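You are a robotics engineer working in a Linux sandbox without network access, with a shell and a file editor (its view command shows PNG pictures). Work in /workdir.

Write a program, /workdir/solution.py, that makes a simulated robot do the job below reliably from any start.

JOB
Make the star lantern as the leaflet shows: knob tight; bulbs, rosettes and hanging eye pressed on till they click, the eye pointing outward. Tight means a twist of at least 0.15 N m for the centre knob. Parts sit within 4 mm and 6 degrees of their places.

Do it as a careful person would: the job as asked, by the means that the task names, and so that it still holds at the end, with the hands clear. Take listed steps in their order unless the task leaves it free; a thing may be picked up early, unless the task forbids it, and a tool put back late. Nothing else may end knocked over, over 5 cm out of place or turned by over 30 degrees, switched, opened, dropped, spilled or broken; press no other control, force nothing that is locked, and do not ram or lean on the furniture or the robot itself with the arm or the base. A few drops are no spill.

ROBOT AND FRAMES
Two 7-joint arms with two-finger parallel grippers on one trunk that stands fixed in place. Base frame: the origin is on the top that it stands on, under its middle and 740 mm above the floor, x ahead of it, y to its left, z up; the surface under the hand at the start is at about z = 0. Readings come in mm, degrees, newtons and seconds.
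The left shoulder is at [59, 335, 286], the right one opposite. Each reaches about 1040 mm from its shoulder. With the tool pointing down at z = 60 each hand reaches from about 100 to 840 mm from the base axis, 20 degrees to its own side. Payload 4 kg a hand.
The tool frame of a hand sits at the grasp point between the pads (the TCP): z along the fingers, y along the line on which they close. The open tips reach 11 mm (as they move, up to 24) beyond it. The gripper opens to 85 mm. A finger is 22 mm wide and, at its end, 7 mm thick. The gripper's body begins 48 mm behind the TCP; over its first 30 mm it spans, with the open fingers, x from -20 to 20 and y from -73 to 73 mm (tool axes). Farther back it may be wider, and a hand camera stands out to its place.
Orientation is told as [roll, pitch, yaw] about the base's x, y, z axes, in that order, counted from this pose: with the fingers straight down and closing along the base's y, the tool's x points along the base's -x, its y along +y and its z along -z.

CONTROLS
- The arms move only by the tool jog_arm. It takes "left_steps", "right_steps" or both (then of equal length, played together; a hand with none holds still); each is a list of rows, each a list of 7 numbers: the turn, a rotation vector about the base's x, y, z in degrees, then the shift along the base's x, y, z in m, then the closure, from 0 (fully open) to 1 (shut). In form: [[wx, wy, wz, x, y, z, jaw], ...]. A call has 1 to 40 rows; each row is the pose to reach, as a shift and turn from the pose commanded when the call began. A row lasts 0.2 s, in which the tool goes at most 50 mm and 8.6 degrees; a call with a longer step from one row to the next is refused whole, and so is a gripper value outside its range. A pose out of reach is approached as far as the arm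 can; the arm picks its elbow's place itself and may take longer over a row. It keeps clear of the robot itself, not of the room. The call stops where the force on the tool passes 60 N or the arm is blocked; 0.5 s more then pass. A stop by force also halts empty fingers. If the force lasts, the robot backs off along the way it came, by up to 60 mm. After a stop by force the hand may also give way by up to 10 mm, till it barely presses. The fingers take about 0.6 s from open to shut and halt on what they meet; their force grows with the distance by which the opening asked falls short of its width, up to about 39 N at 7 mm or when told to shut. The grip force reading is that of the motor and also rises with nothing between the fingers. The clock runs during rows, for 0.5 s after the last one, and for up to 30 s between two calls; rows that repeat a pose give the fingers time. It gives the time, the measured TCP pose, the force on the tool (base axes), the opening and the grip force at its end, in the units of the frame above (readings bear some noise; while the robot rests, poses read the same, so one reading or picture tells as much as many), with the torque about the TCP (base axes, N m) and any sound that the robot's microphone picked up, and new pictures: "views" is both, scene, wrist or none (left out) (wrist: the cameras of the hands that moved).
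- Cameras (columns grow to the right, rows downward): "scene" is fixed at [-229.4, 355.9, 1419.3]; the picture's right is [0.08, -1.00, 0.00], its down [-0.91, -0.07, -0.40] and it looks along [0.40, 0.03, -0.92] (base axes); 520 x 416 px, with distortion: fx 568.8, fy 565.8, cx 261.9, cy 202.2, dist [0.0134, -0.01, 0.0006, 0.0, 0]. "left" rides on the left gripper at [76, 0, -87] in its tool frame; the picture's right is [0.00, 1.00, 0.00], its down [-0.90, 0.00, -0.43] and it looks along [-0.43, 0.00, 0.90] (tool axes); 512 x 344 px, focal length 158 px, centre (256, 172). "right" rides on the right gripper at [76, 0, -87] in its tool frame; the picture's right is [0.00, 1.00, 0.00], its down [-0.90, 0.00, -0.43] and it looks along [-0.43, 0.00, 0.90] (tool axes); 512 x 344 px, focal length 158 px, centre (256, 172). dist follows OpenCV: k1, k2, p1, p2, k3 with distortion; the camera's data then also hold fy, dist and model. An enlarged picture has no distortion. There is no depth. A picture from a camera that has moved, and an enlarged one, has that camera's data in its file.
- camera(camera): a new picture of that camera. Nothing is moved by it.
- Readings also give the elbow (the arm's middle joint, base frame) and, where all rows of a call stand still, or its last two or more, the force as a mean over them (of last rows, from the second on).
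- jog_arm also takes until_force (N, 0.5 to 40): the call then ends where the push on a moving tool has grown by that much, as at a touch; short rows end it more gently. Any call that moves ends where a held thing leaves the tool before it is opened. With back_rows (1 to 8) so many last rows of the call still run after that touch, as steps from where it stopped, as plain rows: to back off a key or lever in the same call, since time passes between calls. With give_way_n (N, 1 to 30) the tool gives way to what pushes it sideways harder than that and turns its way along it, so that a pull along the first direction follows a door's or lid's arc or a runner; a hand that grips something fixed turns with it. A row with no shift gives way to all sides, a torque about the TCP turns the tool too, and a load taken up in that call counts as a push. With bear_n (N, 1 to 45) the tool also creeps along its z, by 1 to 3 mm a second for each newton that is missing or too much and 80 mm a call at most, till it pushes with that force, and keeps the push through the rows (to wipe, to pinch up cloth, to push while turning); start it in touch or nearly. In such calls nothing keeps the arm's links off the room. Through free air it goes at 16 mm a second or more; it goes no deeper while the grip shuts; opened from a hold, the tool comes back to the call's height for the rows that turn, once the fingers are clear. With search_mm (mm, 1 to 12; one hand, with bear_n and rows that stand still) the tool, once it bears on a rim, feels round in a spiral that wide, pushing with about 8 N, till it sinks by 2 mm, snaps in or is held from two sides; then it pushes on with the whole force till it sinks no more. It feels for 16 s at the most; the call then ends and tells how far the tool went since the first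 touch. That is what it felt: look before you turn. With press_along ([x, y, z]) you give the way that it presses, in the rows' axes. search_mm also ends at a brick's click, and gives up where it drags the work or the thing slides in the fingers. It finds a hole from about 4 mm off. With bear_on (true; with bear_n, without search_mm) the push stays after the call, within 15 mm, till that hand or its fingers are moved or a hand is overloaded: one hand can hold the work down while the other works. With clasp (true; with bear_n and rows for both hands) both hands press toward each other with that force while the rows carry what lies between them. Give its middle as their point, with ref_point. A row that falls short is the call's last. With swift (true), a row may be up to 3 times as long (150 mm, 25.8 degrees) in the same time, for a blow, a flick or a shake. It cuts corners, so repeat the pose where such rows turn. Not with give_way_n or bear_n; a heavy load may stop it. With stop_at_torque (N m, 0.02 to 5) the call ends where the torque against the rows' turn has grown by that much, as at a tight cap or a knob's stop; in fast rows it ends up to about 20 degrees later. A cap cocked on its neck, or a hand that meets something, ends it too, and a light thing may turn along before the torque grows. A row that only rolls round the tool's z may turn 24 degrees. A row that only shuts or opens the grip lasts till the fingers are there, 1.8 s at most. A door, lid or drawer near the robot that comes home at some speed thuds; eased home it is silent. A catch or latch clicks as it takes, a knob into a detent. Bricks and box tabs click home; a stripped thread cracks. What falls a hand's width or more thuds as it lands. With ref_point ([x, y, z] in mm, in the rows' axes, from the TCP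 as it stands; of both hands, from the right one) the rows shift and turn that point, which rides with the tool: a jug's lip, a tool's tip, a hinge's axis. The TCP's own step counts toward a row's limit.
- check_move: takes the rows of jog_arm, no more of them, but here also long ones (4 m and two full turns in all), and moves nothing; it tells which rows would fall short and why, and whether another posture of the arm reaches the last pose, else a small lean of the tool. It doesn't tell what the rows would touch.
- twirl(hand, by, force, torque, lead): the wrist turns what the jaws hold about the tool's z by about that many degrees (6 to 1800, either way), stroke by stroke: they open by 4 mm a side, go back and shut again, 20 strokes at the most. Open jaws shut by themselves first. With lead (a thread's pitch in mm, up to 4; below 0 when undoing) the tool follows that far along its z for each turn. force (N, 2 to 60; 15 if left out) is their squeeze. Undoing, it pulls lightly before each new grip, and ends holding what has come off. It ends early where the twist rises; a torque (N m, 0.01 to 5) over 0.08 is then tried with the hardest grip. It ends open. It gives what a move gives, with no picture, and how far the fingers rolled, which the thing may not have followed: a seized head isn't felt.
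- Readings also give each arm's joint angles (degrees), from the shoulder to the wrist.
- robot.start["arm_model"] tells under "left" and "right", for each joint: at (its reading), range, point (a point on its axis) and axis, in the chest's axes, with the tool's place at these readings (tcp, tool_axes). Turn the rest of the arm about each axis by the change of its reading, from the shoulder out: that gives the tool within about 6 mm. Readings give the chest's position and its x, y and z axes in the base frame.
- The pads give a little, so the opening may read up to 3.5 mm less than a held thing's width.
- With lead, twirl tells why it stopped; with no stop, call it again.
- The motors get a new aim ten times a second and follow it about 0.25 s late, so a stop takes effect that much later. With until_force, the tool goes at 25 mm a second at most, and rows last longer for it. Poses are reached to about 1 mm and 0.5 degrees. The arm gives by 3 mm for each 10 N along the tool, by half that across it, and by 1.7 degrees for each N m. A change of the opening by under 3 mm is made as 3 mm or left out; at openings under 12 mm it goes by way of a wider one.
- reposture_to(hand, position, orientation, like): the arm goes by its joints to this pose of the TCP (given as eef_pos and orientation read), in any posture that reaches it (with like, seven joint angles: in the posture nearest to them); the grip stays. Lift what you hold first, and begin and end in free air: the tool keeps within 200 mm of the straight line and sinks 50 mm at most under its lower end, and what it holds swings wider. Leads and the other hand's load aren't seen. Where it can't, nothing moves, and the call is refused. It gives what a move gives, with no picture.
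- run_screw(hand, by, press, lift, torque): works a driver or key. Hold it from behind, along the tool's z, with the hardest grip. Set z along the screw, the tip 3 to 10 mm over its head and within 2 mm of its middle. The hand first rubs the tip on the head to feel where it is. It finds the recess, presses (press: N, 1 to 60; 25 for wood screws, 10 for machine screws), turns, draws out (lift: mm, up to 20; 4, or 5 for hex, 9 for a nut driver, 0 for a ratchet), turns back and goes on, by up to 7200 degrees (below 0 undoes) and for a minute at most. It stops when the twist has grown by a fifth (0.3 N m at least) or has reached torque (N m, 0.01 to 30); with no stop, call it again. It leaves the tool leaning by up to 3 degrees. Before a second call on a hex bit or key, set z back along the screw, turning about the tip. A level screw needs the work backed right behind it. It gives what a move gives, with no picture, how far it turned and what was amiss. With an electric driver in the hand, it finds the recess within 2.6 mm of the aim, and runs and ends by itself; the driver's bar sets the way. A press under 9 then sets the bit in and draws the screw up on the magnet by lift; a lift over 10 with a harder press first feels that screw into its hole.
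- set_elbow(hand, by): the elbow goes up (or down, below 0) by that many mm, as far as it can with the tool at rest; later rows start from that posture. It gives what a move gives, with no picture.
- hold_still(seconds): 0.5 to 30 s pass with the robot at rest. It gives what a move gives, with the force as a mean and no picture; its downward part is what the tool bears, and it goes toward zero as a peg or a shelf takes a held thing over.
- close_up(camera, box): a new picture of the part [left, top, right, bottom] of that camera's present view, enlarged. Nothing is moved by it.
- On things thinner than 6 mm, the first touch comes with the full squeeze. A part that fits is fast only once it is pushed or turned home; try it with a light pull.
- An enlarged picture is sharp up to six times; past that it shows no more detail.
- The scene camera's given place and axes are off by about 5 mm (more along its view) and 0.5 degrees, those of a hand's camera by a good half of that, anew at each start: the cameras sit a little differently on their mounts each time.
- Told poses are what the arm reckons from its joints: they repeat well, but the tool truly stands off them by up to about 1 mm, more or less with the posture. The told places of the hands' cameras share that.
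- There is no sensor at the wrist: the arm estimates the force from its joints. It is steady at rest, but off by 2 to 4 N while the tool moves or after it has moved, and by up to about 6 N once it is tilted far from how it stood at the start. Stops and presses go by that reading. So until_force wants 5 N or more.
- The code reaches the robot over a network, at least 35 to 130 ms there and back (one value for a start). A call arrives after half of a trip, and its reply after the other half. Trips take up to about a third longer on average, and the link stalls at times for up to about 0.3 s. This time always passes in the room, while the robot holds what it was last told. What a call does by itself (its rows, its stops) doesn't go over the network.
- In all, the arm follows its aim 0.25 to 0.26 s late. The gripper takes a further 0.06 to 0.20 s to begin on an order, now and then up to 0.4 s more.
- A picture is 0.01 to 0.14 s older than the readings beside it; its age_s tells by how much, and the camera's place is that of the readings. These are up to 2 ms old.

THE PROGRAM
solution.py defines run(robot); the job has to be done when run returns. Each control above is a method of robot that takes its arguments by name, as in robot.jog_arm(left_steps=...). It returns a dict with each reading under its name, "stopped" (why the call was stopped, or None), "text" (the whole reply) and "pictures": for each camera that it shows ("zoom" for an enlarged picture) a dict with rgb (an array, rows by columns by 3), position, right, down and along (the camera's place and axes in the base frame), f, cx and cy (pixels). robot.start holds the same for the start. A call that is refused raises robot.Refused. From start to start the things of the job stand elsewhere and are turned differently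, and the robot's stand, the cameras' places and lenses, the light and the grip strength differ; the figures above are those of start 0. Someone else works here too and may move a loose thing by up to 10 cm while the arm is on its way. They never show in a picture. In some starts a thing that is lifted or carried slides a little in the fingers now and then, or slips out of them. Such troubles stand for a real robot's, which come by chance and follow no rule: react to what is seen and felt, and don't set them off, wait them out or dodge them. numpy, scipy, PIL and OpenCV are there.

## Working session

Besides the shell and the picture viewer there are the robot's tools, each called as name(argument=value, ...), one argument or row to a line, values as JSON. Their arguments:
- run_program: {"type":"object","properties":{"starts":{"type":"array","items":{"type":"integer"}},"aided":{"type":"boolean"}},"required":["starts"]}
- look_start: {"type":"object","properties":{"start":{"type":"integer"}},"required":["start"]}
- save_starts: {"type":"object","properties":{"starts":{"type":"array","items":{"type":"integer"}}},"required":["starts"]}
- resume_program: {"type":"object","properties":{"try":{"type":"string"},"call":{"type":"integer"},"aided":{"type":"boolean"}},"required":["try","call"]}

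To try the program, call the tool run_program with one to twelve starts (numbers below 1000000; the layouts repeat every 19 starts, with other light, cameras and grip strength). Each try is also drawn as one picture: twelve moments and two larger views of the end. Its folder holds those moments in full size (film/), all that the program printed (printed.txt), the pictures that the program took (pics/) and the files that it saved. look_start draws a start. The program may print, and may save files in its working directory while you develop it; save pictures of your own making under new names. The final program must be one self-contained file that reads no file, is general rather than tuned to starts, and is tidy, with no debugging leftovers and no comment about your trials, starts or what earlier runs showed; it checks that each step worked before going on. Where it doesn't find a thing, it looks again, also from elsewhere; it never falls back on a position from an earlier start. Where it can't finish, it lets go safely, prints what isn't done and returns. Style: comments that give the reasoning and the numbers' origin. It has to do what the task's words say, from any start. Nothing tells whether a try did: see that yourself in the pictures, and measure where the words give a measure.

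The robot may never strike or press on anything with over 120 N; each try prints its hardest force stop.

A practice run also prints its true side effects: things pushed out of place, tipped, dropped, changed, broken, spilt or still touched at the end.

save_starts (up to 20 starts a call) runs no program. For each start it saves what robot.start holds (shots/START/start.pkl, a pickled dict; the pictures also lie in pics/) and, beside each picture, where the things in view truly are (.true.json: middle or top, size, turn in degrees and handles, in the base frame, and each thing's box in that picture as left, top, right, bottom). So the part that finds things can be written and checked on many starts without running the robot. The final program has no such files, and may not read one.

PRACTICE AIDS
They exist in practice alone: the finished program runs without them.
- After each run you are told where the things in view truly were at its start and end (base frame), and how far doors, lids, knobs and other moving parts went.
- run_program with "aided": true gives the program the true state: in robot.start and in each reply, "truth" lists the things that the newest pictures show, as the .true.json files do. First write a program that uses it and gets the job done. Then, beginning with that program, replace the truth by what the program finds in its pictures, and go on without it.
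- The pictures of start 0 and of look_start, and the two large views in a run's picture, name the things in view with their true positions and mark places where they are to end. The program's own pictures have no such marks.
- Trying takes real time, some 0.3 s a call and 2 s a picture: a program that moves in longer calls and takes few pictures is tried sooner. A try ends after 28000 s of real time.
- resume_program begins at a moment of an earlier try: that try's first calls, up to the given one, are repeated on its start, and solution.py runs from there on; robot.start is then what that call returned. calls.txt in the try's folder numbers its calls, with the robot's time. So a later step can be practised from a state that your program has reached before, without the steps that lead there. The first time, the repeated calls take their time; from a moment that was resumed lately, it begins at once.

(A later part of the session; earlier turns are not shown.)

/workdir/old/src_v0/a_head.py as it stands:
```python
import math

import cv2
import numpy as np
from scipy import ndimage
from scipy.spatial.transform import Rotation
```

```bash
cd /workdir && ls && wc -l src/* && cat mk.sh && cat src/a_head.py src/b_geom.py src/c_shapes.py
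```

```text
__pycache__
dev.py
devrun.py
ex6.py
mk.sh
mont.py
old
pics
runs
shots
solution.py
src
start0
t1.py
t2.py
t3.py
t4.py
v
   22 src/a_head.py
   72 src/b_geom.py
   96 src/c_shapes.py
  273 src/d_view.py
  192 src/e_hand.py
  106 src/f_table.py
  103 src/g_parts.py
   87 src/h_plan.py
  253 src/i_work.py
  173 src/j_job.py
 1377 total
#!/bin/bash
# mk.sh : library + dev helpers -> solution.py ; mk.sh final : library alone
cd /workdir
if [ "$1" = final ]; then cat src/[a-y]*.py > solution.py; else cat src/[a-y]*.py devrun.py $1 > solution.py; fi
python3 -m py_compile solution.py
"""Builds the star lantern.

The leaflet's order: the yellow point on the spoke with the red tab, the red points beside it, the
green points, five bulbs, the flower, the knob, five rosettes, the hanging eye.

The hand cameras map the table. Each part is then looked at from close by, taken with a grip that
the arm can also hold at the part's seat, measured in the fingers, and set in by feel. What is
moved, slides or falls on the way is sought anew and tried again.
"""
import math
from dataclasses import dataclass

import cv2
import numpy as np
from scipy import ndimage
from scipy.spatial.transform import Rotation


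class Setback(Exception):
    """A step didn't work and has to be tried again."""


# ---------------------------------------------------------------------------------------------
# Poses: 4 x 4 matrices, millimetres and degrees.
# ---------------------------------------------------------------------------------------------

def shift(x=0.0, y=0.0, z=0.0):
    pose = np.eye(4)
    pose[:3, 3] = x, y, z
    return pose


def turn(x=0.0, y=0.0, z=0.0):
    """The turn by the rotation vector (x, y, z)."""
    pose = np.eye(4)
    pose[:3, :3] = Rotation.from_rotvec([x, y, z], degrees=True).as_matrix()
    return pose


def nudge(six):
    """A shift (first three numbers) and a turn (last three) in one."""
    return shift(*six[:3]) @ turn(*six[3:6])


def inverse(pose):
    return np.linalg.inv(pose)


def carry(pose, points):
    return np.asarray(points, float) @ pose[:3, :3].T + pose[:3, 3]


def flat_pose(x, y, yaw=0.0, z=0.0):
    return shift(x, y, z) @ turn(z=yaw)


def heading(pose, axis=0):
    """Where an axis of the pose points, seen from above."""
    return math.degrees(math.atan2(pose[1, axis], pose[0, axis]))


def levelled(pose, z=0.0):
    return flat_pose(*pose[:2, 3], heading(pose), z)


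def at_height(pose, z):
    return shift(z=z - pose[2, 3]) @ pose


def rotation_vector(pose):
    return Rotation.from_matrix(pose[:3, :3]).as_rotvec(degrees=True)


def wrap(angle):
    return (angle + 180.0) % 360.0 - 180.0


def length(vector):
    return float(np.linalg.norm(vector))


def dot(a, b):
    return (a * b).sum(-1)


def unit(vectors):
    return vectors / np.maximum(np.linalg.norm(vectors, axis=-1, keepdims=True), 1e-9)


def apart(a, b):
    """The level distance between two poses."""
    return length(a[:2, 3] - b[:2, 3])


# ---------------------------------------------------------------------------------------------
# Shapes: lists of (colour, corners) of convex bodies, those in front last. The sizes are measured
# from enlarged pictures of the parts. Colour None only hides; "solid" is whatever isn't table.
# ---------------------------------------------------------------------------------------------

def lathe(profile, x=0.0, sides=32):
    """The corners of a round body with these (radius, height) pairs."""
    angles = np.arange(sides) * 2 * np.pi / sides
    return np.array([[x + r * math.cos(a), r * math.sin(a), z] for r, z in profile for a in angles])


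def prism(corners, low, high):
    return np.array([[x, y, z] for x, y in corners for z in (low, high)], float)


def block(x0, x1, y0, y1, low, high):
    return prism([(x0, y0), (x1, y0), (x1, y1), (x0, y1)], low, high)


def hoop(inner, outer, high, pieces, x=0.0):
    """A flat ring as convex pieces."""
    angles = np.linspace(0, 2 * np.pi, pieces + 1)
    return [prism([(x + r * math.cos(a), r * math.sin(a)) for r in (inner, outer) for a in pair], 0, high)
            for pair in zip(angles, angles[1:])]


def around(count, corners):
    return [carry(turn(z=360 * k / count), corners) for k in range(count)]


def dyed(colour, bodies):
    return [(colour, corners) for corners in bodies]


def moved(pose, shape):
    return [(colour, carry(pose, corners)) for colour, corners in shape]


def bodies_of(shape):
    return [corners for _, corners in shape]


# The frame: origin under its post, the red tab along x.
TAB = block(147, 177.4, -11.9, 11.9, 0, 7.7)
WHEEL = [*hoop(141.9, 154.2, 7.9, 60), lathe([(42.6, 0), (42.6, 7.9)], sides=48),
         *around(5, block(30, 145, -11.8, 11.8, 0, 7.9))]
STUDS = [*around(5, lathe([(6.8, 7.9), (6.8, 20.1), (6.1, 20.8)], x=60.8)),
         *around(5, lathe([(2.8, 7.9), (2.8, 16.8)], x=-148, sides=12)),
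         lathe([(2.8, 7.7), (2.8, 16.8)], x=167.2, sides=12), lathe([(4.5, 7.9), (4.5, 44)], sides=12)]
# A star point: origin under its large hole, tip along x; a plate and the handle on it.
POINT = [prism([(-46.5, -9.3), (-46.5, 9.3), (-11.7, 34.7), (-11.7, -34.7), (88.8, 0)], 0, 8.8),
         block(14, 57, -6, 6, 8.8, 21)]
# A bulb, upright: origin at the underside of the collar between stem and glass.
STEM = [lathe([(3.0, -13), (3.85, -11.8), (3.85, 0)]), lathe([(7.1, 0), (7.1, 4.7)])]
GLASS = [lathe([(8.0, 4.7), (8.45, 10.4), (8.4, 14.4), (6.8, 18.4), (4.3, 21.4), (1.7, 23.2)])]
# The flower: a petal along x.
FLOWER = [lathe([(32, 0), (32, 4)], sides=40),
          *around(10, prism([(30, -9.4), (30, 9.4), (36.7, 2.8), (37.5, 0), (36.7, -2.8)], 0, 4)),
          lathe([(18.5, 4), (18.5, 13.3)])]
KNOB = [lathe([(13.47, 0), (13.47, 11), (11.15, 15.9), (7.1, 18.25), (2, 19)])]
ROSETTE = [lathe([(18.25, 0), (19.2, 11.9), (16.3, 16.6), (10.75, 21.1), (2, 22)])]
# The hanging eye: origin under its boss, the ring along x.
EYE = [*hoop(9.0, 13.1, 6.1, 24, x=20.2), lathe([(9.05, 0), (9.05, 14.2)])]


def tip_reach(width):
    """How far the finger tips stand beyond the TCP: they swing on links of 57 mm."""
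    return math.sqrt(57.15 ** 2 - (min(width, 86) / 2 - 5.5) ** 2) - 32.7


def finger_bodies(width):
    """What the gripper hides from its own camera, in the tool's frame, with a small margin."""
    tip, inner = tip_reach(width), width / 2 - 1.0
    pad = block(-12, 12, inner, inner + 10, tip - 40, tip + 1)
    back = block(-9, 9, inner + 5, inner + 17, tip - 45, tip - 6)
    links = np.vstack([block(-15, 15, inner, inner + 30, tip - 50, tip - 36), block(-20, 20, 4, 75, -70, -55)])
    palm = block(-20, 30, -45, 45, -85, -62)
    return [body * [1, side, 1] for body in (pad, back, links) for side in (1, -1)] + [palm]


def hand_balls(width):
    """Balls that enclose fingers, gripper, camera and wrist, in the tool's frame.

    Each is x, y, z, radius and the gap wished for round it: small at the finger tips, whose
    place and neighbours are known well.
    """
    tip, half = tip_reach(width), width / 2
    finger = [(x, half + 3.5, tip - 3.5, 3.5, 3) for x in (-7.5, 0, 7.5)]
    finger += [(x, half + 7, tip - 14, 8, 4) for x in (-4, 4)]
    finger += [(0, half + 10, tip - 33, 17, 6), (0, 0.3 * half + 36, -40, 23, 10), (0, 0.15 * half + 42, -66, 24, 12)]
    body = [(0, 0, -82, 40), (0, 0, -115, 42), (-42, 0, -105, 23), (81, 0, -98, 22), (48, 0, -125, 20),
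            (52, 30, -160, 26), (52, -30, -160, 26), *[(0, 0, z, 48) for z in range(-160, -311, -50)]]
    return np.array([(x, side * y, *rest) for x, y, *rest in finger for side in (1, -1)]
                    + [(*ball, 12) for ball in body], float)
```

```bash
cd /workdir && cat src/d_view.py src/e_hand.py
```

```text
# ---------------------------------------------------------------------------------------------
# Pictures
# ---------------------------------------------------------------------------------------------

# In the plane (log red/green, log blue/green) each colour lies on a ray from the origin; shade
# leaves it in place and gloss moves it inward. Each entry is the ray's range of angles and the
# least and the greatest distance, once the table's blue has been balanced to TABLE_TINT.
TINTS = {
    "red": (-20, 12, 0.16, 9),
    "pink": (10, 50, 0.2, 9),
    "purple": (50, 95, 0.3, 9),
    "blue": (95, 152, 0.33, 9),
    "table": (115, 192, 0.0, 0.42),
    "green": (197, 235, 0.12, 9),
    "wood": (250, 320, 0.14, 9),
    "gold": (250, 289, 0.3, 9),
    "yellow": (262, 286, 0.45, 9),
}
TABLE_TINT = np.array([0.835, 1.0, 1.145])


class View:
    """A picture with its camera. `eye` is the camera's pose (x right, y down, z along)."""

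    def __init__(self, picture, mount, gains, hidden=()):
        self.told = np.eye(4)
        axes = np.array([picture["right"], picture["down"], picture["along"]], float).T
        self.told[:3, :3] = Rotation.from_matrix(axes).as_matrix()
        self.told[:3, 3] = picture["position"]
        self.eye = self.told @ mount
        self.inward = inverse(self.eye)
        self.f = float(picture["f"])
        # The told centre counts from the picture's corner, array indices from a pixel's middle.
        self.centre = np.array([picture["cx"], picture["cy"]], float) - 0.5
        self.rgb = cv2.GaussianBlur(picture["rgb"].astype(np.float32), (0, 0), 0.7) * np.float32(gains)
        self.size = self.rgb.shape[:2]
        self.masks = colour_masks(self.rgb)
        self.blind = self.silhouette(hidden)

    def to_pixels(self, in_camera):
        return self.centre + self.f * in_camera[..., :2] / np.maximum(in_camera[..., 2:], 1.0)

    def project(self, points):
        return self.to_pixels(carry(self.inward, points))

    def at_height(self, pixels, z):
        """The points at height z that these pixels show."""
        flat = (np.asarray(pixels, float) - self.centre) / self.f
        rays = np.concatenate([flat, np.ones_like(flat[..., :1])], -1) @ self.eye[:3, :3].T
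        return self.eye[:3, 3] + rays * (z - self.eye[2, 3]) / np.minimum(rays[..., 2:], -1e-3)

    def paint(self, canvas, points, value):
        """Fills the outline of the convex body with these corners."""
        fill_hull(canvas, self.project(points), value)

    def silhouette(self, bodies):
        canvas = np.zeros(self.size, np.uint8)
        for corners in bodies:
            self.paint(canvas, corners, 1)
        return canvas

    def scale(self, point):
        """Pixels for a millimetre at that point."""
        return self.f / max(carry(self.inward, point)[2], 15.0)


def colour_masks(rgb):
    """Where the picture shows each of TINTS, "white", or any "solid" thing rather than the table."""
    logs, value = np.log(rgb + 4), rgb.max(-1)
    redness, blueness = logs[..., 0] - logs[..., 1], logs[..., 2] - logs[..., 1]
    angle, strength = np.degrees(np.arctan2(blueness, redness)), np.hypot(redness, blueness)
    # Deep shadow takes on the colour of the room, so dark places have to show more of their own.
    doubt = 5 / (value + 1)
    masks = {name: ((angle - low) % 360 < high - low) & (strength > least + doubt) & (strength < most)
             for name, (low, high, least, most) in TINTS.items()}
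    pale = blueness - redness < 0.11
    masks["white"] = pale & (strength < 0.3) & (value > 35)
    masks["table"] = (masks["table"] & ~pale & ~masks["blue"])
    masks["solid"] = np.any([found for name, found in masks.items() if name != "table"], 0) | (pale & (value > 35))
    return masks


def table_gains(view):
    """Factors for red, green and blue that undo the colour cast of a camera that is over the table.

    The commonest colour below it, short of the leaflets, is the table's.
    """
    points = view.at_height(np.moveaxis(np.indices(view.size)[::-1], 0, -1), 0)
    below = (np.linalg.norm(points[..., :2] - view.eye[:2, 3], axis=-1) < 250) & (points[..., 0] < 540)
    colours = view.rgb[below & (view.blind == 0)] + 4
    ratios = np.log(colours / colours[:, 1:2])
    common = np.median(ratios, 0)
    for spread in (0.2, 0.1, 0.05):
        common = np.average(ratios, 0, np.exp(-((ratios - common) ** 2).sum(1) / spread ** 2) + 1e-9)
    return TABLE_TINT / np.exp(common)


def fill_hull(canvas, pixels, value):
    corners = np.clip(np.round(pixels * 8), -2e5, 2e5).astype(np.int32)
    cv2.fillConvexPoly(canvas, cv2.convexHull(corners), value, shift=3)


def sample(image, pixels):
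    """The image at these (column, row) places, an array n x m x 2, interpolated."""
    places = pixels.astype(np.float32)
    return cv2.remap(image, places[..., 0], places[..., 1], cv2.INTER_LINEAR, borderMode=cv2.BORDER_REPLICATE)


def outline(view, shape, in_camera, spacing):
    """Points on the borders that the shape's colours should have in the picture.

    Gives the points (shape's frame), their outward normals (picture) and their colours.
    """
    colours = sorted({colour for colour, _ in shape}, key=str)
    canvas = np.zeros(view.size, np.uint8)
    points, normals, labels = [np.zeros((0, 3))], [np.zeros((0, 2))], [np.zeros(0, int)]
    for colour, corners in shape:
        seen = carry(in_camera, corners)
        if seen[:, 2].min() < 15:
            continue
        pixels = view.to_pixels(seen)
        if (pixels.max(0) < 0).any() or (pixels.min(0) > view.size[::-1]).any():
            continue
        label = colours.index(colour) + 1 if colour else 255
        fill_hull(canvas, pixels, label)
        ring = cv2.convexHull(pixels.astype(np.float32), returnPoints=False)[:, 0]
        after = np.roll(ring, -1)
        sides = pixels[after] - pixels[ring]
        spans = np.maximum(np.linalg.norm(sides, axis=1), 1e-6)
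        ends = np.cumsum(spans)
        along = np.arange(spacing / 2, ends[-1], spacing)
        side = np.searchsorted(ends, along)
        part = (1 - (ends[side] - along) / spans[side])[:, None]
        points.append(corners[ring[side]] * (1 - part) + corners[after[side]] * part)
        normals.append(sides[side][:, ::-1] * [1, -1] / spans[side, None])
        labels.append(np.full(len(side), label))
    points, normals, labels = np.vstack(points), np.vstack(normals), np.concatenate(labels)
    canvas[view.blind > 0] = 255
    pixels = view.to_pixels(carry(in_camera, points))
    keep = (labels < 255) & (pixels > 5).all(1) & (pixels < np.array(view.size[::-1]) - 6).all(1)
    points, normals, labels, pixels = points[keep], normals[keep], labels[keep], pixels[keep]
    solid = colours.index("solid") + 1 if "solid" in colours else -1
    for step in (-2.0, 2.5, 4.0):
        column, row = np.round(pixels + step * normals).astype(int).T
        there = canvas[row, column]
        borders = (there == 0) | ((there != labels) & (there != 255) & (labels != solid))
        keep = there == labels if step < 0 else borders
        points, normals, labels, pixels = points[keep], normals[keep], labels[keep], pixels[keep]
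    return points, normals, np.array(colours, object)[labels - 1]


def find_edges(view, pixels, normals, colours, reach):
    """How far along each normal its colour really ends (NaN where it doesn't within reach)."""
    steps = np.arange(-reach - 5, reach + 6, dtype=float)
    lines = pixels[:, None] + steps[None, :, None] * normals[:, None]
    inside = np.zeros(lines.shape[:2], np.float32)
    for colour in set(colours):
        inside[colours == colour] = sample(view.masks[colour].astype(np.float32), lines[colours == colour])
    drop = ndimage.correlate1d(inside, np.array([1, 1, 1, 0, -1, -1, -1]) / 3.0, axis=1, mode="nearest")
    drop[sample(view.blind.astype(np.float32), lines) > 0] = 0
    score = np.where(np.abs(steps) <= reach, drop - 0.25 * np.abs(steps) / reach, -1)
    rows, best = np.arange(len(pixels)), score.argmax(1)
    # The mask's border depends on its thresholds; the steepest change of colour near it doesn't.
    fine = np.arange(-3.0, 3.01, 0.5)
    lines = pixels[:, None] + (steps[best, None] + fine)[..., None] * normals[:, None]
    profile = sample(view.rgb, lines)
    slope = np.linalg.norm(profile[:, 4:] - profile[:, :-4], axis=2) / np.sqrt(
        profile[:, 2:-2].sum(2) + 20)
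    weight = np.maximum(slope - 0.75 * slope.max(1, keepdims=True), 0) + 1e-9
    offsets = steps[best] + (weight * fine[2:-2]).sum(1) / weight.sum(1)
    return np.where(drop[rows, best] > 0.6, offsets, np.nan)


def fit_outlines(views, shape, placing, spread, reaches):
    """Finds the numbers x for which the shape's outline lies best on the pictures' edges.

    placing(x) lists the shape's pose in each camera; x = 0 is the first guess and `spread` says
    how far off each number may be. Edges are sought within each of `reaches` (mm) in turn.
    Also gives the share of the outline that then lies on an edge.
    """
    spread = np.asarray(spread, float)
    x = np.zeros(len(spread))
    share = 0.0
    for reach in reaches:
        matches, total = [], 0
        for view, in_camera in zip(views, placing(x)):
            points, normals, colours = outline(view, shape, in_camera, 3.0)
            total += len(points)
            if len(points) == 0:
                matches.append((points, normals, np.zeros(0), np.zeros(0)))
                continue
            seen = carry(in_camera, points)
            pixels, scale = view.to_pixels(seen), view.f / np.median(seen[:, 2])
            window = int(np.clip(reach * scale, 3, 70))
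            offsets = find_edges(view, pixels, normals, colours, window)
            found = np.isfinite(offsets)
            goal = ((pixels * normals).sum(1) + offsets)[found]
            matches.append((points[found], normals[found], goal, np.full(found.sum(), max(window / 5, 0.8))))
        slack = np.concatenate([match[3] for match in matches])
        if len(slack) < 12:
            return x, 0.0

        def misfit(trial):
            return np.concatenate([
                (view.to_pixels(carry(in_camera, points)) * normals).sum(1) - goal
                for view, in_camera, (points, normals, goal, _) in zip(views, placing(trial), matches)])

        for _ in range(4):
            error = misfit(x)
            slopes = np.stack([(misfit(x + step) - error) / 0.01 for step in np.eye(len(x)) * 0.01], 1)
            # Neighbouring points err together, so each counts as if it were 3 pixels unsure.
            weight = 1 / (1 + (error / slack) ** 2) ** 2 / 3.0 ** 2
            normal = slopes.T @ (slopes * weight[:, None]) + np.diag(spread ** -2)
            x = x - np.linalg.solve(normal, slopes.T @ (weight * error) + x / spread ** 2)
        share = float((np.abs(misfit(x)) < 2.5 * slack).sum()) / total
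    return x, share


def fit_pose(view, shape, guess, pivot, spread, reaches):
    """The shape's pose and the share of its outline that fits.

    `spread` is for shifts along and turns about the axes of the pose `pivot`.
    """
    before, after = view.inward @ pivot, inverse(pivot) @ guess
    x, share = fit_outlines([view], shape, lambda x: [before @ nudge(x) @ after], spread, reaches)
    return pivot @ nudge(x) @ after, share


def match(view, shape, guesses, radius):
    """The guess whose silhouette best covers its colours when slid by up to `radius` mm.

    Gives it, so slid along the table, and a score that is 1 for a full cover with bare table all
    round. Coarse, but unlike a fit it needs no close first guess.
    """
    corners = np.vstack(bodies_of(shape))
    scale = view.scale(carry(guesses[0], corners.mean(0)))
    # Some 70 pixels across the shape are enough to tell its heading.
    shrink = min(1.0, 70 / (np.ptp(corners, axis=0).max() * scale))
    reach = max(2, round(radius * scale * shrink))
    colours = sorted({colour for colour, _ in shape})
    seen = np.array([view.project(carry(guess, corners)) for guess in guesses])
    seen = (np.clip(seen, -1000, 1500) + 0.5) * shrink - 0.5
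    origin = np.floor(seen.min((0, 1))) - 5
    width, height = (seen.max((0, 1)) + 7 - origin).astype(int)

    def window(mask):
        """What the fingers hide or the picture cuts off counts half."""
        image = cv2.resize(np.where(view.blind, np.float32(0.5), mask), None, fx=shrink, fy=shrink,
                           interpolation=cv2.INTER_AREA)
        return cv2.warpAffine(image, np.column_stack([np.eye(2), reach - origin]),
                              (width + 2 * reach, height + 2 * reach), borderValue=0.5)

    images = [window(~view.masks["table"]), *(window(view.masks[colour]) for colour in colours)]
    ends = np.cumsum([len(body) for _, body in shape])
    best, best_score = guesses[0], -1.0
    for guess, pixels in zip(guesses, seen):
        canvas = np.zeros((height, width), np.uint8)
        for (colour, _), body in zip(shape, np.split(pixels - origin, ends)):
            fill_hull(canvas, body, colours.index(colour) + 1)
        # Colours bleed by a pixel, so the rim that has to be bare begins beyond that.
        rim = (cv2.dilate(canvas, np.ones((9, 9))) > 0) & (cv2.dilate(canvas, np.ones((3, 3))) == 0)
        areas = [(rim, -1.0), *((canvas == k + 1, 1 / len(colours)) for k in range(len(colours)))]
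        scores = sum(cv2.matchTemplate(image, area.astype(np.float32), cv2.TM_CCORR) * (weight / max(area.sum(), 1))
                     for image, (area, weight) in zip(images, areas))
        _, score, _, place = cv2.minMaxLoc(scores)
        if score > best_score:
            middle = carry(guess, corners.mean(0))
            there = view.at_height(view.project(middle) + (np.array(place) - reach) / shrink, middle[2])
            best, best_score = shift(*(there - middle)) @ guess, score
    return best, best_score



# ---------------------------------------------------------------------------------------------
# The hands
# ---------------------------------------------------------------------------------------------

# The tool with its fingers straight down at yaw 0.
DOWN = np.diag([-1.0, 1.0, -1.0, 1.0])
FULL_OPENING = 85.0
# At this lean of the tool its camera looks straight down.
CAMERA_LEAN = 25.0


def tool_at(position, yaw, lean=0.0):
    """A tool pose. The camera is on the side opposite to `yaw`; lean > 0 tips that side up."""
    return shift(*position) @ turn(z=yaw) @ turn(y=lean) @ DOWN


def straight(start, goal, step, swing):
    """Poses from start to goal, at most `step` mm and `swing` degrees apart."""
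    way, spin = goal[:3, 3] - start[:3, 3], rotation_vector(goal @ inverse(start))
    count = max(1, math.ceil(length(way) / step), math.ceil(length(spin) / swing))
    poses = []
    for part in np.arange(1, count + 1) / count:
        pose = turn(*spin * part) @ start
        pose[:3, 3] = start[:3, 3] + way * part
        poses.append(pose)
    return poses


class Hand:
    def __init__(self, robot, side):
        self.robot, self.side = robot, side
        self.jaw = 0.0
        self.mount = np.eye(4)
        self.parked = False
        self.shunned = []
        self.clicked = False
        self.note(robot.start)
        self.aim, self.trust = self.pose, 3
        self.lens = robot.start["pictures"][side]
        first = View(self.lens, self.mount, np.ones(3), self.fingers())
        self.camera, self.gains = inverse(self.pose) @ first.told, table_gains(first)
        model = robot.start["arm_model"][side]
        points, axes = np.array(model["point"]), np.array(model["axis"])
        self.shoulder = points[1] + robot.start["chest position"]
        self.upper, self.fore = length(points[3] - points[1]), length(points[5] - points[3])
        self.wrist = length(model["tcp"] - points[5])
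        sharpest = math.cos(math.radians(model["range"][3][1]))
        self.folded = math.sqrt(self.upper ** 2 + self.fore ** 2 + 2 * self.upper * self.fore * sharpest)
        # The two arms count their rolling joints in opposite senses.
        self.senses = np.sign([axes[4] @ (points[5] - points[3]), axes[6] @ (model["tcp"] - points[5])])

    def note(self, reply):
        self.reply = reply
        self.clicked |= "heard: snap" in reply["text"]
        self.pose = shift(*reply[self.side + "_eef_pos"])
        angles = Rotation.from_euler("xyz", reply[self.side + "_orientation"], degrees=True)
        self.pose[:3, :3] = angles.as_matrix() @ DOWN[:3, :3]
        self.force = np.array(reply[self.side + "_force"], float)
        self.width = float(reply[self.side + "_gripper_width"])
        self.joints = np.array(reply[self.side + "_joint angles"], float)
        return reply

    def rows(self, poses):
        return [[*map(float, rotation_vector(pose @ inverse(self.aim))),
                 *map(float, (pose[:3, 3] - self.aim[:3, 3]) / 1000), self.jaw] for pose in poses]

    def resync(self):
        self.aim, self.trust = self.pose, 0

    def play(self, poses, **options):
        """Runs through the poses, one a row."""
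        for first in range(0, len(poses), 40):
            batch = poses[first:first + 40]
            reply = self.note(self.robot.jog_arm(**{self.side + "_steps": self.rows(batch)}, **options))
            self.aim = batch[-1]
            if reply["stopped"] or "bear_n" in options:
                self.resync()
                return reply
        # The tool stops some 0.3 mm off its aim, by chance. Correcting each such error would double
        # it, so the aim is only drawn toward the readings by an average over the last few.
        off = inverse(self.aim) @ self.pose
        error = np.concatenate([off[:3, 3], rotation_vector(off)])
        if np.abs(error).max() > 2.5:
            self.resync()
        else:
            self.aim = self.aim @ nudge(error / min(self.trust + 1.5, 7))
            self.trust += 1
        return reply

    def move(self, *goals, step=40.0, swing=8.0, rest=0, **options):
        poses, start = [], self.aim
        for goal in goals:
            poses += straight(start, goal, step, swing)
            start = goal
        return self.play(poses + [start] * rest, **options)

    def set_opening(self, width):
        """The fingers follow during the next move."""
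        self.jaw = float(np.clip(1 - width / FULL_OPENING, 0, 1))

    def open_to(self, width):
        self.set_opening(width)
        return self.play([self.aim])

    def press(self, force, rows=4, **options):
        """Pushes straight down, however the tool leans."""
        return self.play([self.aim] * rows, bear_n=force, press_along=[0, 0, -1], **options)

    def reaches(self, poses):
        stride = math.ceil(len(poses) / 40)
        rows = self.rows(poses[::-stride][::-1])
        return "fall short" not in self.robot.check_move(**{self.side + "_steps": rows})["text"]

    def station(self, bearing, distance, twist, height=290.0):
        """A pose from which the camera looks straight down; the angles count outward."""
        outward = math.copysign(1, self.shoulder[1])
        x, y, _ = self.shoulder + carry(turn(z=bearing * outward), [distance, 0, 0])
        return tool_at((x, y, height), (bearing + twist) * outward + 180, CAMERA_LEAN)

    def posture(self, poses):
        """With the elbow upright over the line from shoulder to wrist: how far that line is inside
        its limits (mm), the wrist's bend, and the roll of the wrist's two rolling joints together."""
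        fingers, across = poses[..., :3, 2], -poses[..., :3, 1]
        line = poses[..., :3, 3] - self.wrist * fingers - self.shoulder
        span = np.linalg.norm(line, axis=-1, keepdims=True)
        room = np.minimum(span - self.folded, self.upper + self.fore - span)[..., 0]
        elbow_axis = unit(np.cross([0, 0, 1], line))
        cosine = np.clip((self.fore ** 2 + span ** 2 - self.upper ** 2) / (2 * self.fore * span), -1, 1)
        forearm = (line * cosine + np.cross(elbow_axis, line) * np.sqrt(1 - cosine ** 2)) / span
        bend = np.arccos(np.clip(dot(forearm, fingers), -1, 1))
        # The elbow's axis, swung along the shortest way from the forearm to the fingers.
        halfway = unit(forearm + fingers)
        carried = elbow_axis - 2 * dot(elbow_axis, halfway)[..., None] * halfway
        roll = np.arctan2(dot(np.cross(carried, across), fingers), dot(carried, across))
        return room, np.degrees(bend), np.degrees(roll)

    def strain(self, poses):
        """0 for an easy pose, 1 and over for one that the arm can't be trusted to reach.

        The wrist bends by up to 117 degrees; near the end of its roll the elbow has to swing out.
        """
        room, bend, roll = self.posture(poses)
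        return np.maximum.reduce([0 * room, (60 - room) / 50, (bend - 85) / 25, (np.abs(roll) - 130) / 100])

    def polar(self, pose, roll):
        """The pose as the wrist's bearing and distance from the shoulder, the TCP's height, the tool's
        lean (two numbers) and its twist, this counted on through full turns as the joints' roll is."""
        line = pose[:3, 3] - self.wrist * pose[:3, 2] - self.shoulder
        bearing = math.degrees(math.atan2(line[1], line[0]))
        seen = turn(z=-bearing) @ pose
        lean = np.cross([0, 0, -1], seen[:3, 2])
        lean *= math.degrees(math.atan2(length(lean), -seen[2, 2])) / max(length(lean), 1e-9)
        twist = -heading(turn(*-lean) @ seen)
        return np.array([bearing, length(line[:2]), pose[2, 3], *lean[:2], roll + wrap(twist - roll)])

    def from_polar(self, numbers):
        bearing, distance, height, lean_x, lean_y, twist = numbers
        pose = turn(z=bearing) @ turn(lean_x, lean_y) @ turn(z=180 - twist) @ DOWN
        pose[:3, 3] = self.shoulder + carry(turn(z=bearing), [distance, 0, 0]) + self.wrist * pose[:3, 2]
        pose[2, 3] = height
        return pose

    def sweep(self, start, goal):
        """Poses on a curve round the shoulder that never winds the wrist against its stop."""
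        rolled = self.senses @ self.joints[[4, 6]]
        first, last = self.polar(start, rolled), self.polar(goal, self.posture(goal)[2])
        marks = [self.from_polar(first + (last - first) * part) for part in np.linspace(0, 1, 9)]
        need = max(max(length(b[:3, 3] - a[:3, 3]) / 42, length(rotation_vector(b @ inverse(a))) / 8)
                   for a, b in zip(marks, marks[1:]))
        count = max(1, math.ceil(8 * need))
        return [self.from_polar(first + (last - first) * k / count) for k in range(1, count + 1)]

    def fingers(self):
        return [carry(self.pose, body) for body in finger_bodies(self.width)]

    def look(self, point=None, span=None, hidden=()):
        """A picture; with a point, enlarged so that `span` mm round it fill its height."""
        height, width = self.lens["rgb"].shape[:2]
        if point is None:
            picture = self.robot.camera(camera=self.side)["pictures"][self.side]
        else:
            seen = carry(inverse(self.pose @ self.camera @ self.mount), point)
            scale = self.lens["f"] / max(seen[2], 1.0)
            box = np.array([width, height]) / np.clip(height / (span * scale), 1.05, 6.0)
            middle = np.array([self.lens["cx"], self.lens["cy"]]) + seen[:2] * scale
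            corner = np.clip(middle - box / 2, 0, [width, height] - box)
            edges = [int(v) for v in (*corner, *(corner + box))]
            picture = self.robot.close_up(camera=self.side, box=edges)["pictures"]["zoom"]
        return View(picture, self.mount, self.gains, [*hidden, *self.fingers()])
```

```bash
cd /workdir && cat src/f_table.py src/g_parts.py src/h_plan.py
```

```text
# ---------------------------------------------------------------------------------------------
# The map of the table
# ---------------------------------------------------------------------------------------------

class Table:
    """How high things stand on the table, on a grid whose first index runs along x."""

    CELL = 2.0
    CORNER = np.array([-100.0, -1000.0])
    # Heights are rounded up to these: fine where the lantern's layers lie, coarse above.
    LEVELS = np.array([8, 17, 21, 24, 30, 50, 75, 100, 125, 150, 180, 210, 240, 270, 900.0])
    # No loose part is higher than PART, and other small things stay under LOW. The highest things
    # on the table are the leaflets, tent cards whose fronts rise by SLOPE.
    PART, LOW, TALL, WALL, SLOPE = 24, 50, 270, 900, 1.82

    def __init__(self):
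        cells = np.moveaxis(np.indices((550, 1050)), 0, -1)
        self.points = np.dstack([self.CORNER + cells * self.CELL, np.zeros(cells.shape[:2])])
        self.bare = np.zeros(cells.shape[:2], bool)
        self.foreign = np.zeros_like(self.bare)
        self.tall = np.zeros(self.bare.shape)
        self.distances = None

    def cell(self, points):
        cells = np.round((np.asarray(points)[..., :2] - self.CORNER) / self.CELL).astype(int)
        return tuple(np.moveaxis(np.clip(cells, 0, np.array(self.bare.shape) - 1), -1, 0))

    def disc(self, point, radius):
        return np.hypot(self.points[..., 0] - point[0], self.points[..., 1] - point[1]) < radius

    def distance_to(self, cells):
        return cv2.distanceTransform((~cells).astype(np.uint8), cv2.DIST_L2, 5) * self.CELL

    def flatten(self, view, steepest):
        """Each cell's pixel, and whether it is in sight within that angle from straight down."""
        in_camera = carry(view.inward, self.points)
        pixels = view.to_pixels(in_camera)
        blind = cv2.dilate(view.blind, np.ones((13, 13), np.uint8))
        return pixels, (self.disc(view.eye[:3, 3], view.eye[2, 3] * math.tan(math.radians(steepest)))
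                        & (in_camera[..., 2] > 20) & (sample(blind, pixels) == 0)
                        & (pixels > 0).all(-1) & (pixels < np.array(view.size[::-1]) - 1).all(-1))

    def draw(self, views, frame, parts, posts):
        """Makes the map from views of all sides: a cell is bare if any of them shows the table there."""
        bare = self.disc(frame[:3, 3], 180)
        for view in views:
            pixels, seen = self.flatten(view, 62)
            bare |= seen & (sample(view.masks["table"].astype(np.uint8), pixels) > 0)
        patches, _ = ndimage.label(ndimage.binary_opening(ndimage.binary_closing(bare)))
        self.bare = patches == patches[self.cell(frame[:3, 3])]
        rows, columns = (np.flatnonzero(self.bare.sum(axis) > 50) for axis in (1, 0))
        top = np.zeros_like(bare)
        top[rows[0] + 3:rows[-1] - 3, columns[0] + 3:columns[-1] - 3] = True
        self.foreign = ~self.bare
        for point, size in parts:
            self.foreign &= ~self.disc(point, size / 2 + 12)
        # What a disc of 45 mm fits into is no small thing, and may be tall and overhang by 20 mm.
        inside = self.distance_to(self.distance_to(~(top & self.foreign)) > 45)
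        self.tall = np.where((inside < 65) | (self.distance_to(top) > 70), self.TALL, 0.0)
        self.slope_leaflet(inside < 45, frame)
        self.tall[rows[-1]:] = self.WALL
        for point in posts:
            self.tall[self.disc(point, 60)] = self.WALL

    def slope_leaflet(self, large, frame):
        """The large thing behind the frame is the leaflet; the hands need the room over its foot."""
        x, y = self.points[:, 0, 0], self.points[0, :, 1]
        fronts = x[(large & (x[:, None] > frame[0, 3])).argmax(0)]
        level = np.abs(fronts - np.median(fronts[np.abs(y - frame[1, 3]) < 100])) < 20
        level &= (np.abs(y - frame[1, 3]) < 300) & (fronts > frame[0, 3])
        if level.sum() * self.CELL > 250:
            behind = x[:, None] - np.polyval(np.polyfit(y[level], fronts[level], 1), y)
            leaflet = ndimage.binary_dilation(level, iterations=35) & (behind > -30)
            self.tall[leaflet] = np.minimum(self.tall, self.SLOPE * np.maximum(behind + 3, 0))[leaflet]

    def renew(self, view, frame, ignored):
        """A view from close above replaces what was known; the bodies in `ignored` count as table."""
        pixels, seen = self.flatten(view, 40)
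        margin = 2 * round(4 * view.f / view.eye[2, 3]) + 1
        skipped = cv2.dilate(view.silhouette(ignored), np.ones((margin, margin), np.uint8))
        self.bare[seen] = sample((~view.masks["solid"]).astype(np.uint8) | skipped, pixels)[seen] > 0
        self.bare |= self.disc(frame[:3, 3], 150)

    def stack(self, bodies):
        """Works out the room round all that is on the map, and round these bodies."""
        heights = np.maximum(self.tall, ~self.bare * np.where(self.foreign, self.LOW, self.PART))
        for corners in bodies:
            footprint = np.zeros(self.bare.shape, np.uint8)
            fill_hull(footprint, ((corners[:, :2] - self.CORNER) / self.CELL)[:, ::-1], 1)
            heights[footprint > 0] = np.maximum(heights[footprint > 0], corners[:, 2].max() - 0.3)
        self.distances = np.array([self.distance_to(heights > below) for below in (0, *self.LEVELS[:-1])])

    def intrusion(self, poses, balls):
        """0 if all balls have the gap they wish for, 1 if one touches something, more if it is inside."""
        centres = balls[:, :3] @ np.swapaxes(poses[..., :3, :3], -1, -2) + poses[..., None, :3, 3]
        beside = np.moveaxis(self.distances[(slice(None), *self.cell(centres))], 0, -1)
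        gaps = np.hypot(beside, np.maximum(centres[..., 2:] - self.LEVELS, 0)).min(-1)
        # Only the finger tips are meant to come close to the table top.
        gaps = np.minimum(gaps, np.where(balls[:, 4] > 4, centres[..., 2], np.inf)) - balls[:, 3]
        return np.maximum(1 - gaps / balls[:, 4], 0).max(-1)

    def free_spots(self, radius):
        """Places 40 mm apart with bare table within that radius."""
        return self.points[::20, ::20][self.distances[0, ::20, ::20] > radius]


# ---------------------------------------------------------------------------------------------
# The parts, and finding them in a picture
# ---------------------------------------------------------------------------------------------

@dataclass(eq=False)
class Kind:
    name: str
    shape: list        # in its colours
    lying: np.ndarray  # its pose on the table, from a level pose under its middle
    size: float        # across, on the table
    turns: int         # in how many ways it is the same, turned about its own z
    pinch: tuple       # the point that the pads close on, from that level pose
    depth: float       # how far the pads may reach below that point
    width: float       # the opening that the gripper then reads
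    mouth: float       # how high over its seat it first meets socket, post or peg
    rest: float        # how high over its seat it rests before it is pressed or screwed home
    lean: float = 36   # how far the tool may lean while it is set in

    @property
    def upright(self):
        return self.lying[2, 2] > 0.5

    @property
    def solid(self):
        """The shape as seen against the bare table; only a bulb's two ends need their colours."""
        return dyed("solid", bodies_of(self.shape)) if self.upright else self.shape

    def middle(self, pose):
        return carry(pose, np.mean([f(np.vstack(bodies_of(self.shape)), 0) for f in (np.min, np.max)], 0))

    def variants(self, pose):
        return np.array([pose @ turn(z=360 * k / self.turns) for k in range(self.turns)])

    def grips(self):
        """Tool poses in the part's frame. A leaning pad dips a corner, which is put `depth` below the pinch."""
        grips = []
        for lean in (0, 20, -20, 35, -35) if self.upright else (0, 20, -20, 35, -35, 55):
            sine, cosine = abs(math.sin(math.radians(lean))), math.cos(math.radians(lean))
            from_side = min(11.0, 0.7 * self.depth / max(sine, 1e-6))
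            from_tip = (self.depth - from_side * sine) / cosine
            on_pad = shift(math.copysign(11 - from_side, -lean), 0, tip_reach(self.width) - from_tip)
            grips += [inverse(self.lying) @ tool_at(self.pinch, yaw, lean) @ inverse(on_pad) for yaw in (0, 180)]
        return np.array(grips)


def star_point(colour):
    return Kind(colour + " point", dyed(colour, POINT), shift(x=-21), 136, 1, (6, 0, 16), 5.5, 11.9, 12.9, 0)


YELLOW_POINT, RED_POINT, GREEN_POINT = (star_point(colour) for colour in ("yellow", "red", "green"))
# A bulb lies on its side and has to stand: the tool leans one way to take it, the other to set it in.
BULB = Kind("bulb", dyed("green", STEM) + dyed("white", GLASS), shift(-5, 0, 8.5) @ turn(y=90),
            37, 24, (8.5, 0, 8.5), 7.0, 16.7, 13.0, 1.2, lean=56)
CENTRE_FLOWER = Kind("flower", dyed("pink", FLOWER), shift(), 75, 10, (0, 0, 9.5), 4.2, 35.9, 27.0, 0)
# The wrist can only screw the knob on with the tool in line with the post.
CENTRE_KNOB = Kind("knob", dyed("gold", KNOB), shift(), 27, 24, (0, 0, 7), 4.5, 26.2, 14.0, 6.7, lean=5)
WHITE_ROSETTE = Kind("rosette", dyed("white", ROSETTE), shift(), 39, 24, (0, 0, 8), 5.7, 35.6, 9.1, 1.1)
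HANGING_EYE = Kind("eye", dyed("blue", EYE), shift(x=-12), 43, 1, (-15, 0, 8), 5.8, 18.1, 9.1, 1.1)

# The leaflet's steps: each part with its seat on the frame. The flower shows a notch to the yellow point.
STEPS = [(kind, turn(z=angle) @ shift(60.8, 0, 7.9)) for kind, angle in
         [(YELLOW_POINT, 0), (RED_POINT, 72), (RED_POINT, -72), (GREEN_POINT, 144), (GREEN_POINT, -144)]]
STEPS += [(BULB, turn(z=angle) @ shift(60.8, 0, 20.8)) for angle in (0, 72, -72, 144, -144)]
STEPS += [(CENTRE_FLOWER, turn(z=18) @ shift(z=16.7)), (CENTRE_KNOB, shift(z=30))]
STEPS += [(WHITE_ROSETTE, turn(z=angle) @ shift(148, 0, 7.9)) for angle in (36, -36, 108, -108, 180)]
STEPS += [(HANGING_EYE, shift(167.2, 0, 7.7))]
KINDS = list(dict.fromkeys(kind for kind, _ in STEPS))


def locate(view, kind, point, radius):
    """The part's pose near that point of the table, whichever way it is turned, and the match's score."""
    headings = np.arange(0, 360 / kind.turns if kind.upright else 360, 15)
    return match(view, kind.solid, [flat_pose(*point[:2], yaw) @ kind.lying for yaw in headings], radius)


def sightings(view, kind):
    """The middles and scores of the picture's patches that have the part's size, shape and colour."""
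    lying = moved(kind.lying, kind.shape)
    places = []
    # Gloss breaks up a patch of colour, and a solid patch merges with a neighbour's: try both sorts.
    for colour in dict.fromkeys(colour for colour, _ in [*dyed("solid", [None]), *lying]):
        bodies = [corners for own, corners in lying if colour in (own, "solid")]
        patches = ndimage.binary_closing(view.masks[colour] & (view.blind == 0)).astype(np.uint8)
        _, labels, stats, middles = cv2.connectedComponentsWithStats(patches)
        for label in np.flatnonzero(stats[1:, cv2.CC_STAT_AREA] >= 8) + 1:
            point = view.at_height(middles[label], 8)
            if length(point[:2] - view.eye[:2, 3]) > 1.5 * view.eye[2, 3]:
                continue
            due = view.silhouette(corners + [*point[:2], 0] for corners in bodies).sum()
            if (0.2 * due < stats[label, cv2.CC_STAT_AREA] < 1.6 * due
                    and any(view.masks[own][labels == label].any() for own in dict(lying))
                    and all(length(point - other) > kind.size / 4 for other in places)):
                places.append(point)
    found = []
    for point in places:
        pose, score = locate(view, kind, point, kind.size / 2.5)
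        inside = view.silhouette(bodies_of(moved(pose, kind.shape))) > 0
        # Holes, gilt and gloss leave about half of a part's face in its colour.
        if score > 0.25 and view.masks[kind.shape[-1][0]][inside].sum() > 0.3 * inside.sum():
            found.append((kind.middle(pose), score))
    return found


# ---------------------------------------------------------------------------------------------
# Choosing hand, grip and way
# ---------------------------------------------------------------------------------------------

# The fingers come down this much wider than a part, and let go of it by as much.
SPREAD = 12.0
# Setting a part down and taking it anew costs as much as a pose halfway to the arm's limits.
RELAY_COST = 1.4


@dataclass
class Plan:
    cost: float
    hand: Hand
    start: np.ndarray  # the part on the table; of a round part, the turn that suits the hand
    grip: np.ndarray   # the tool in the part's frame
    goal: np.ndarray   # the part on its seat, or on the spot from which it is taken anew
    direct: bool


def lean_of(poses):
    return np.degrees(np.arccos(np.clip(-poses[..., 2, 2], -1, 1)))


def effort(table, hand, poses, balls):
    """The cost of tool poses: 0 if easy and clear, 4 at the limit of the arm or of the room."""
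    cost = sum(bad + 3 * bad ** 2 for bad in (hand.strain(poses), table.intrusion(poses, balls)))
    for pose in hand.shunned:
        near = np.linalg.norm(poses[..., :3, 3] - pose[:3, 3], axis=-1) < 80
        cost = cost + 20 * (near & ((poses[..., :3, :3] * pose[:3, :3]).sum((-1, -2)) > 2.9))
    return cost


def grip_costs(table, hand, kind, poses, grips):
    """The cost of each grip (last index) with the part at each of the poses."""
    tools = poses[..., None, :, :] @ grips
    return effort(table, hand, tools, hand_balls(kind.width + SPREAD)) + (lean_of(tools) / 100) ** 2


def spots_for(table, kind, near):
    """Poses in which the part could be laid on the table; the index runs over spots, then headings."""
    spots = table.free_spots(kind.size / 2 + 30)
    # Well out from the robot's posts, and well short of the leaflets.
    spots = spots[(spots[:, 0] > 180) & (spots[:, 0] < 600)]
    spots = spots[np.argsort(np.linalg.norm(spots[:, :2] - near[:2], axis=1))][:120:2]
    turned = np.array([turn(z=yaw) @ kind.lying for yaw in range(0, 360, 30)])
    return np.array([shift(*spot) @ turned for spot in spots]).reshape(-1, len(turned), 4, 4)


def choose_plan(table, hands, kind, pose, seat):
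    """The cheapest way to bring the part from its pose to its seat, if need be by way of a free spot."""
    grips, seats = kind.grips(), kind.variants(seat)
    starts = kind.variants(pose) if kind.upright else pose[None]
    taking, setting, plans = {}, {}, []
    for hand in hands:
        taking[hand] = grip_costs(table, hand, kind, starts, grips)
        lean = lean_of(seats[:, None] @ grips)
        setting[hand] = grip_costs(table, hand, kind, seats, grips) + (lean / 110) ** 2 + 99 * (lean > kind.lean)
        # Other things being equal, the hand that is out keeps working and turns its wrist little.
        rolls = [hand.posture(poses[:, None] @ grips)[2] for poses in (starts, seats)]
        taking[hand] += np.abs(rolls[0]) / 2000 + 0.15 * hand.parked
        setting[hand] += np.abs(rolls[1]) / 2000
        total = taking[hand].min(0) + setting[hand].min(0)
        best = total.argmin()
        plans.append(Plan(total[best], hand, starts[taking[hand][:, best].argmin()], grips[best],
                          seats[setting[hand][:, best].argmin()], True))
    spots = spots_for(table, kind, (pose[:3, 3] + seat[:3, 3]) / 2)
    if min(plan.cost for plan in plans) > RELAY_COST and len(spots):
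        there = {hand: grip_costs(table, hand, kind, spots, grips) for hand in hands}
        # A round part can be taken anew in any turn.
        anew = {hand: cost.min(1, keepdims=True) if len(starts) > 1 else cost for hand, cost in there.items()}
        onward = np.min([(anew[hand] + setting[hand].min(0)).min(-1) for hand in hands], 0)
        onward = onward + np.linspace(0, 0.3, len(spots))[:, None]
        for hand in hands:
            total = taking[hand].min(0) + there[hand] + onward[..., None] + RELAY_COST
            spot, yaw, best = np.unravel_index(total.argmin(), total.shape)
            plans.append(Plan(total.min(), hand, starts[taking[hand][:, best].argmin()], grips[best],
                              spots[spot, yaw], False))
    return min(plans, key=lambda plan: plan.cost)


def viewpoints(hand, point, distance, lean):
    """Tool poses, one every 30 degrees round, with the point in the middle of the camera's picture."""
    tools = [tool_at((0, 0, 0), yaw, lean) for yaw in range(0, 360, 30)]
    return np.array([shift(*point - carry(tool @ hand.camera, [0, 0, distance])) @ tool for tool in tools])
```

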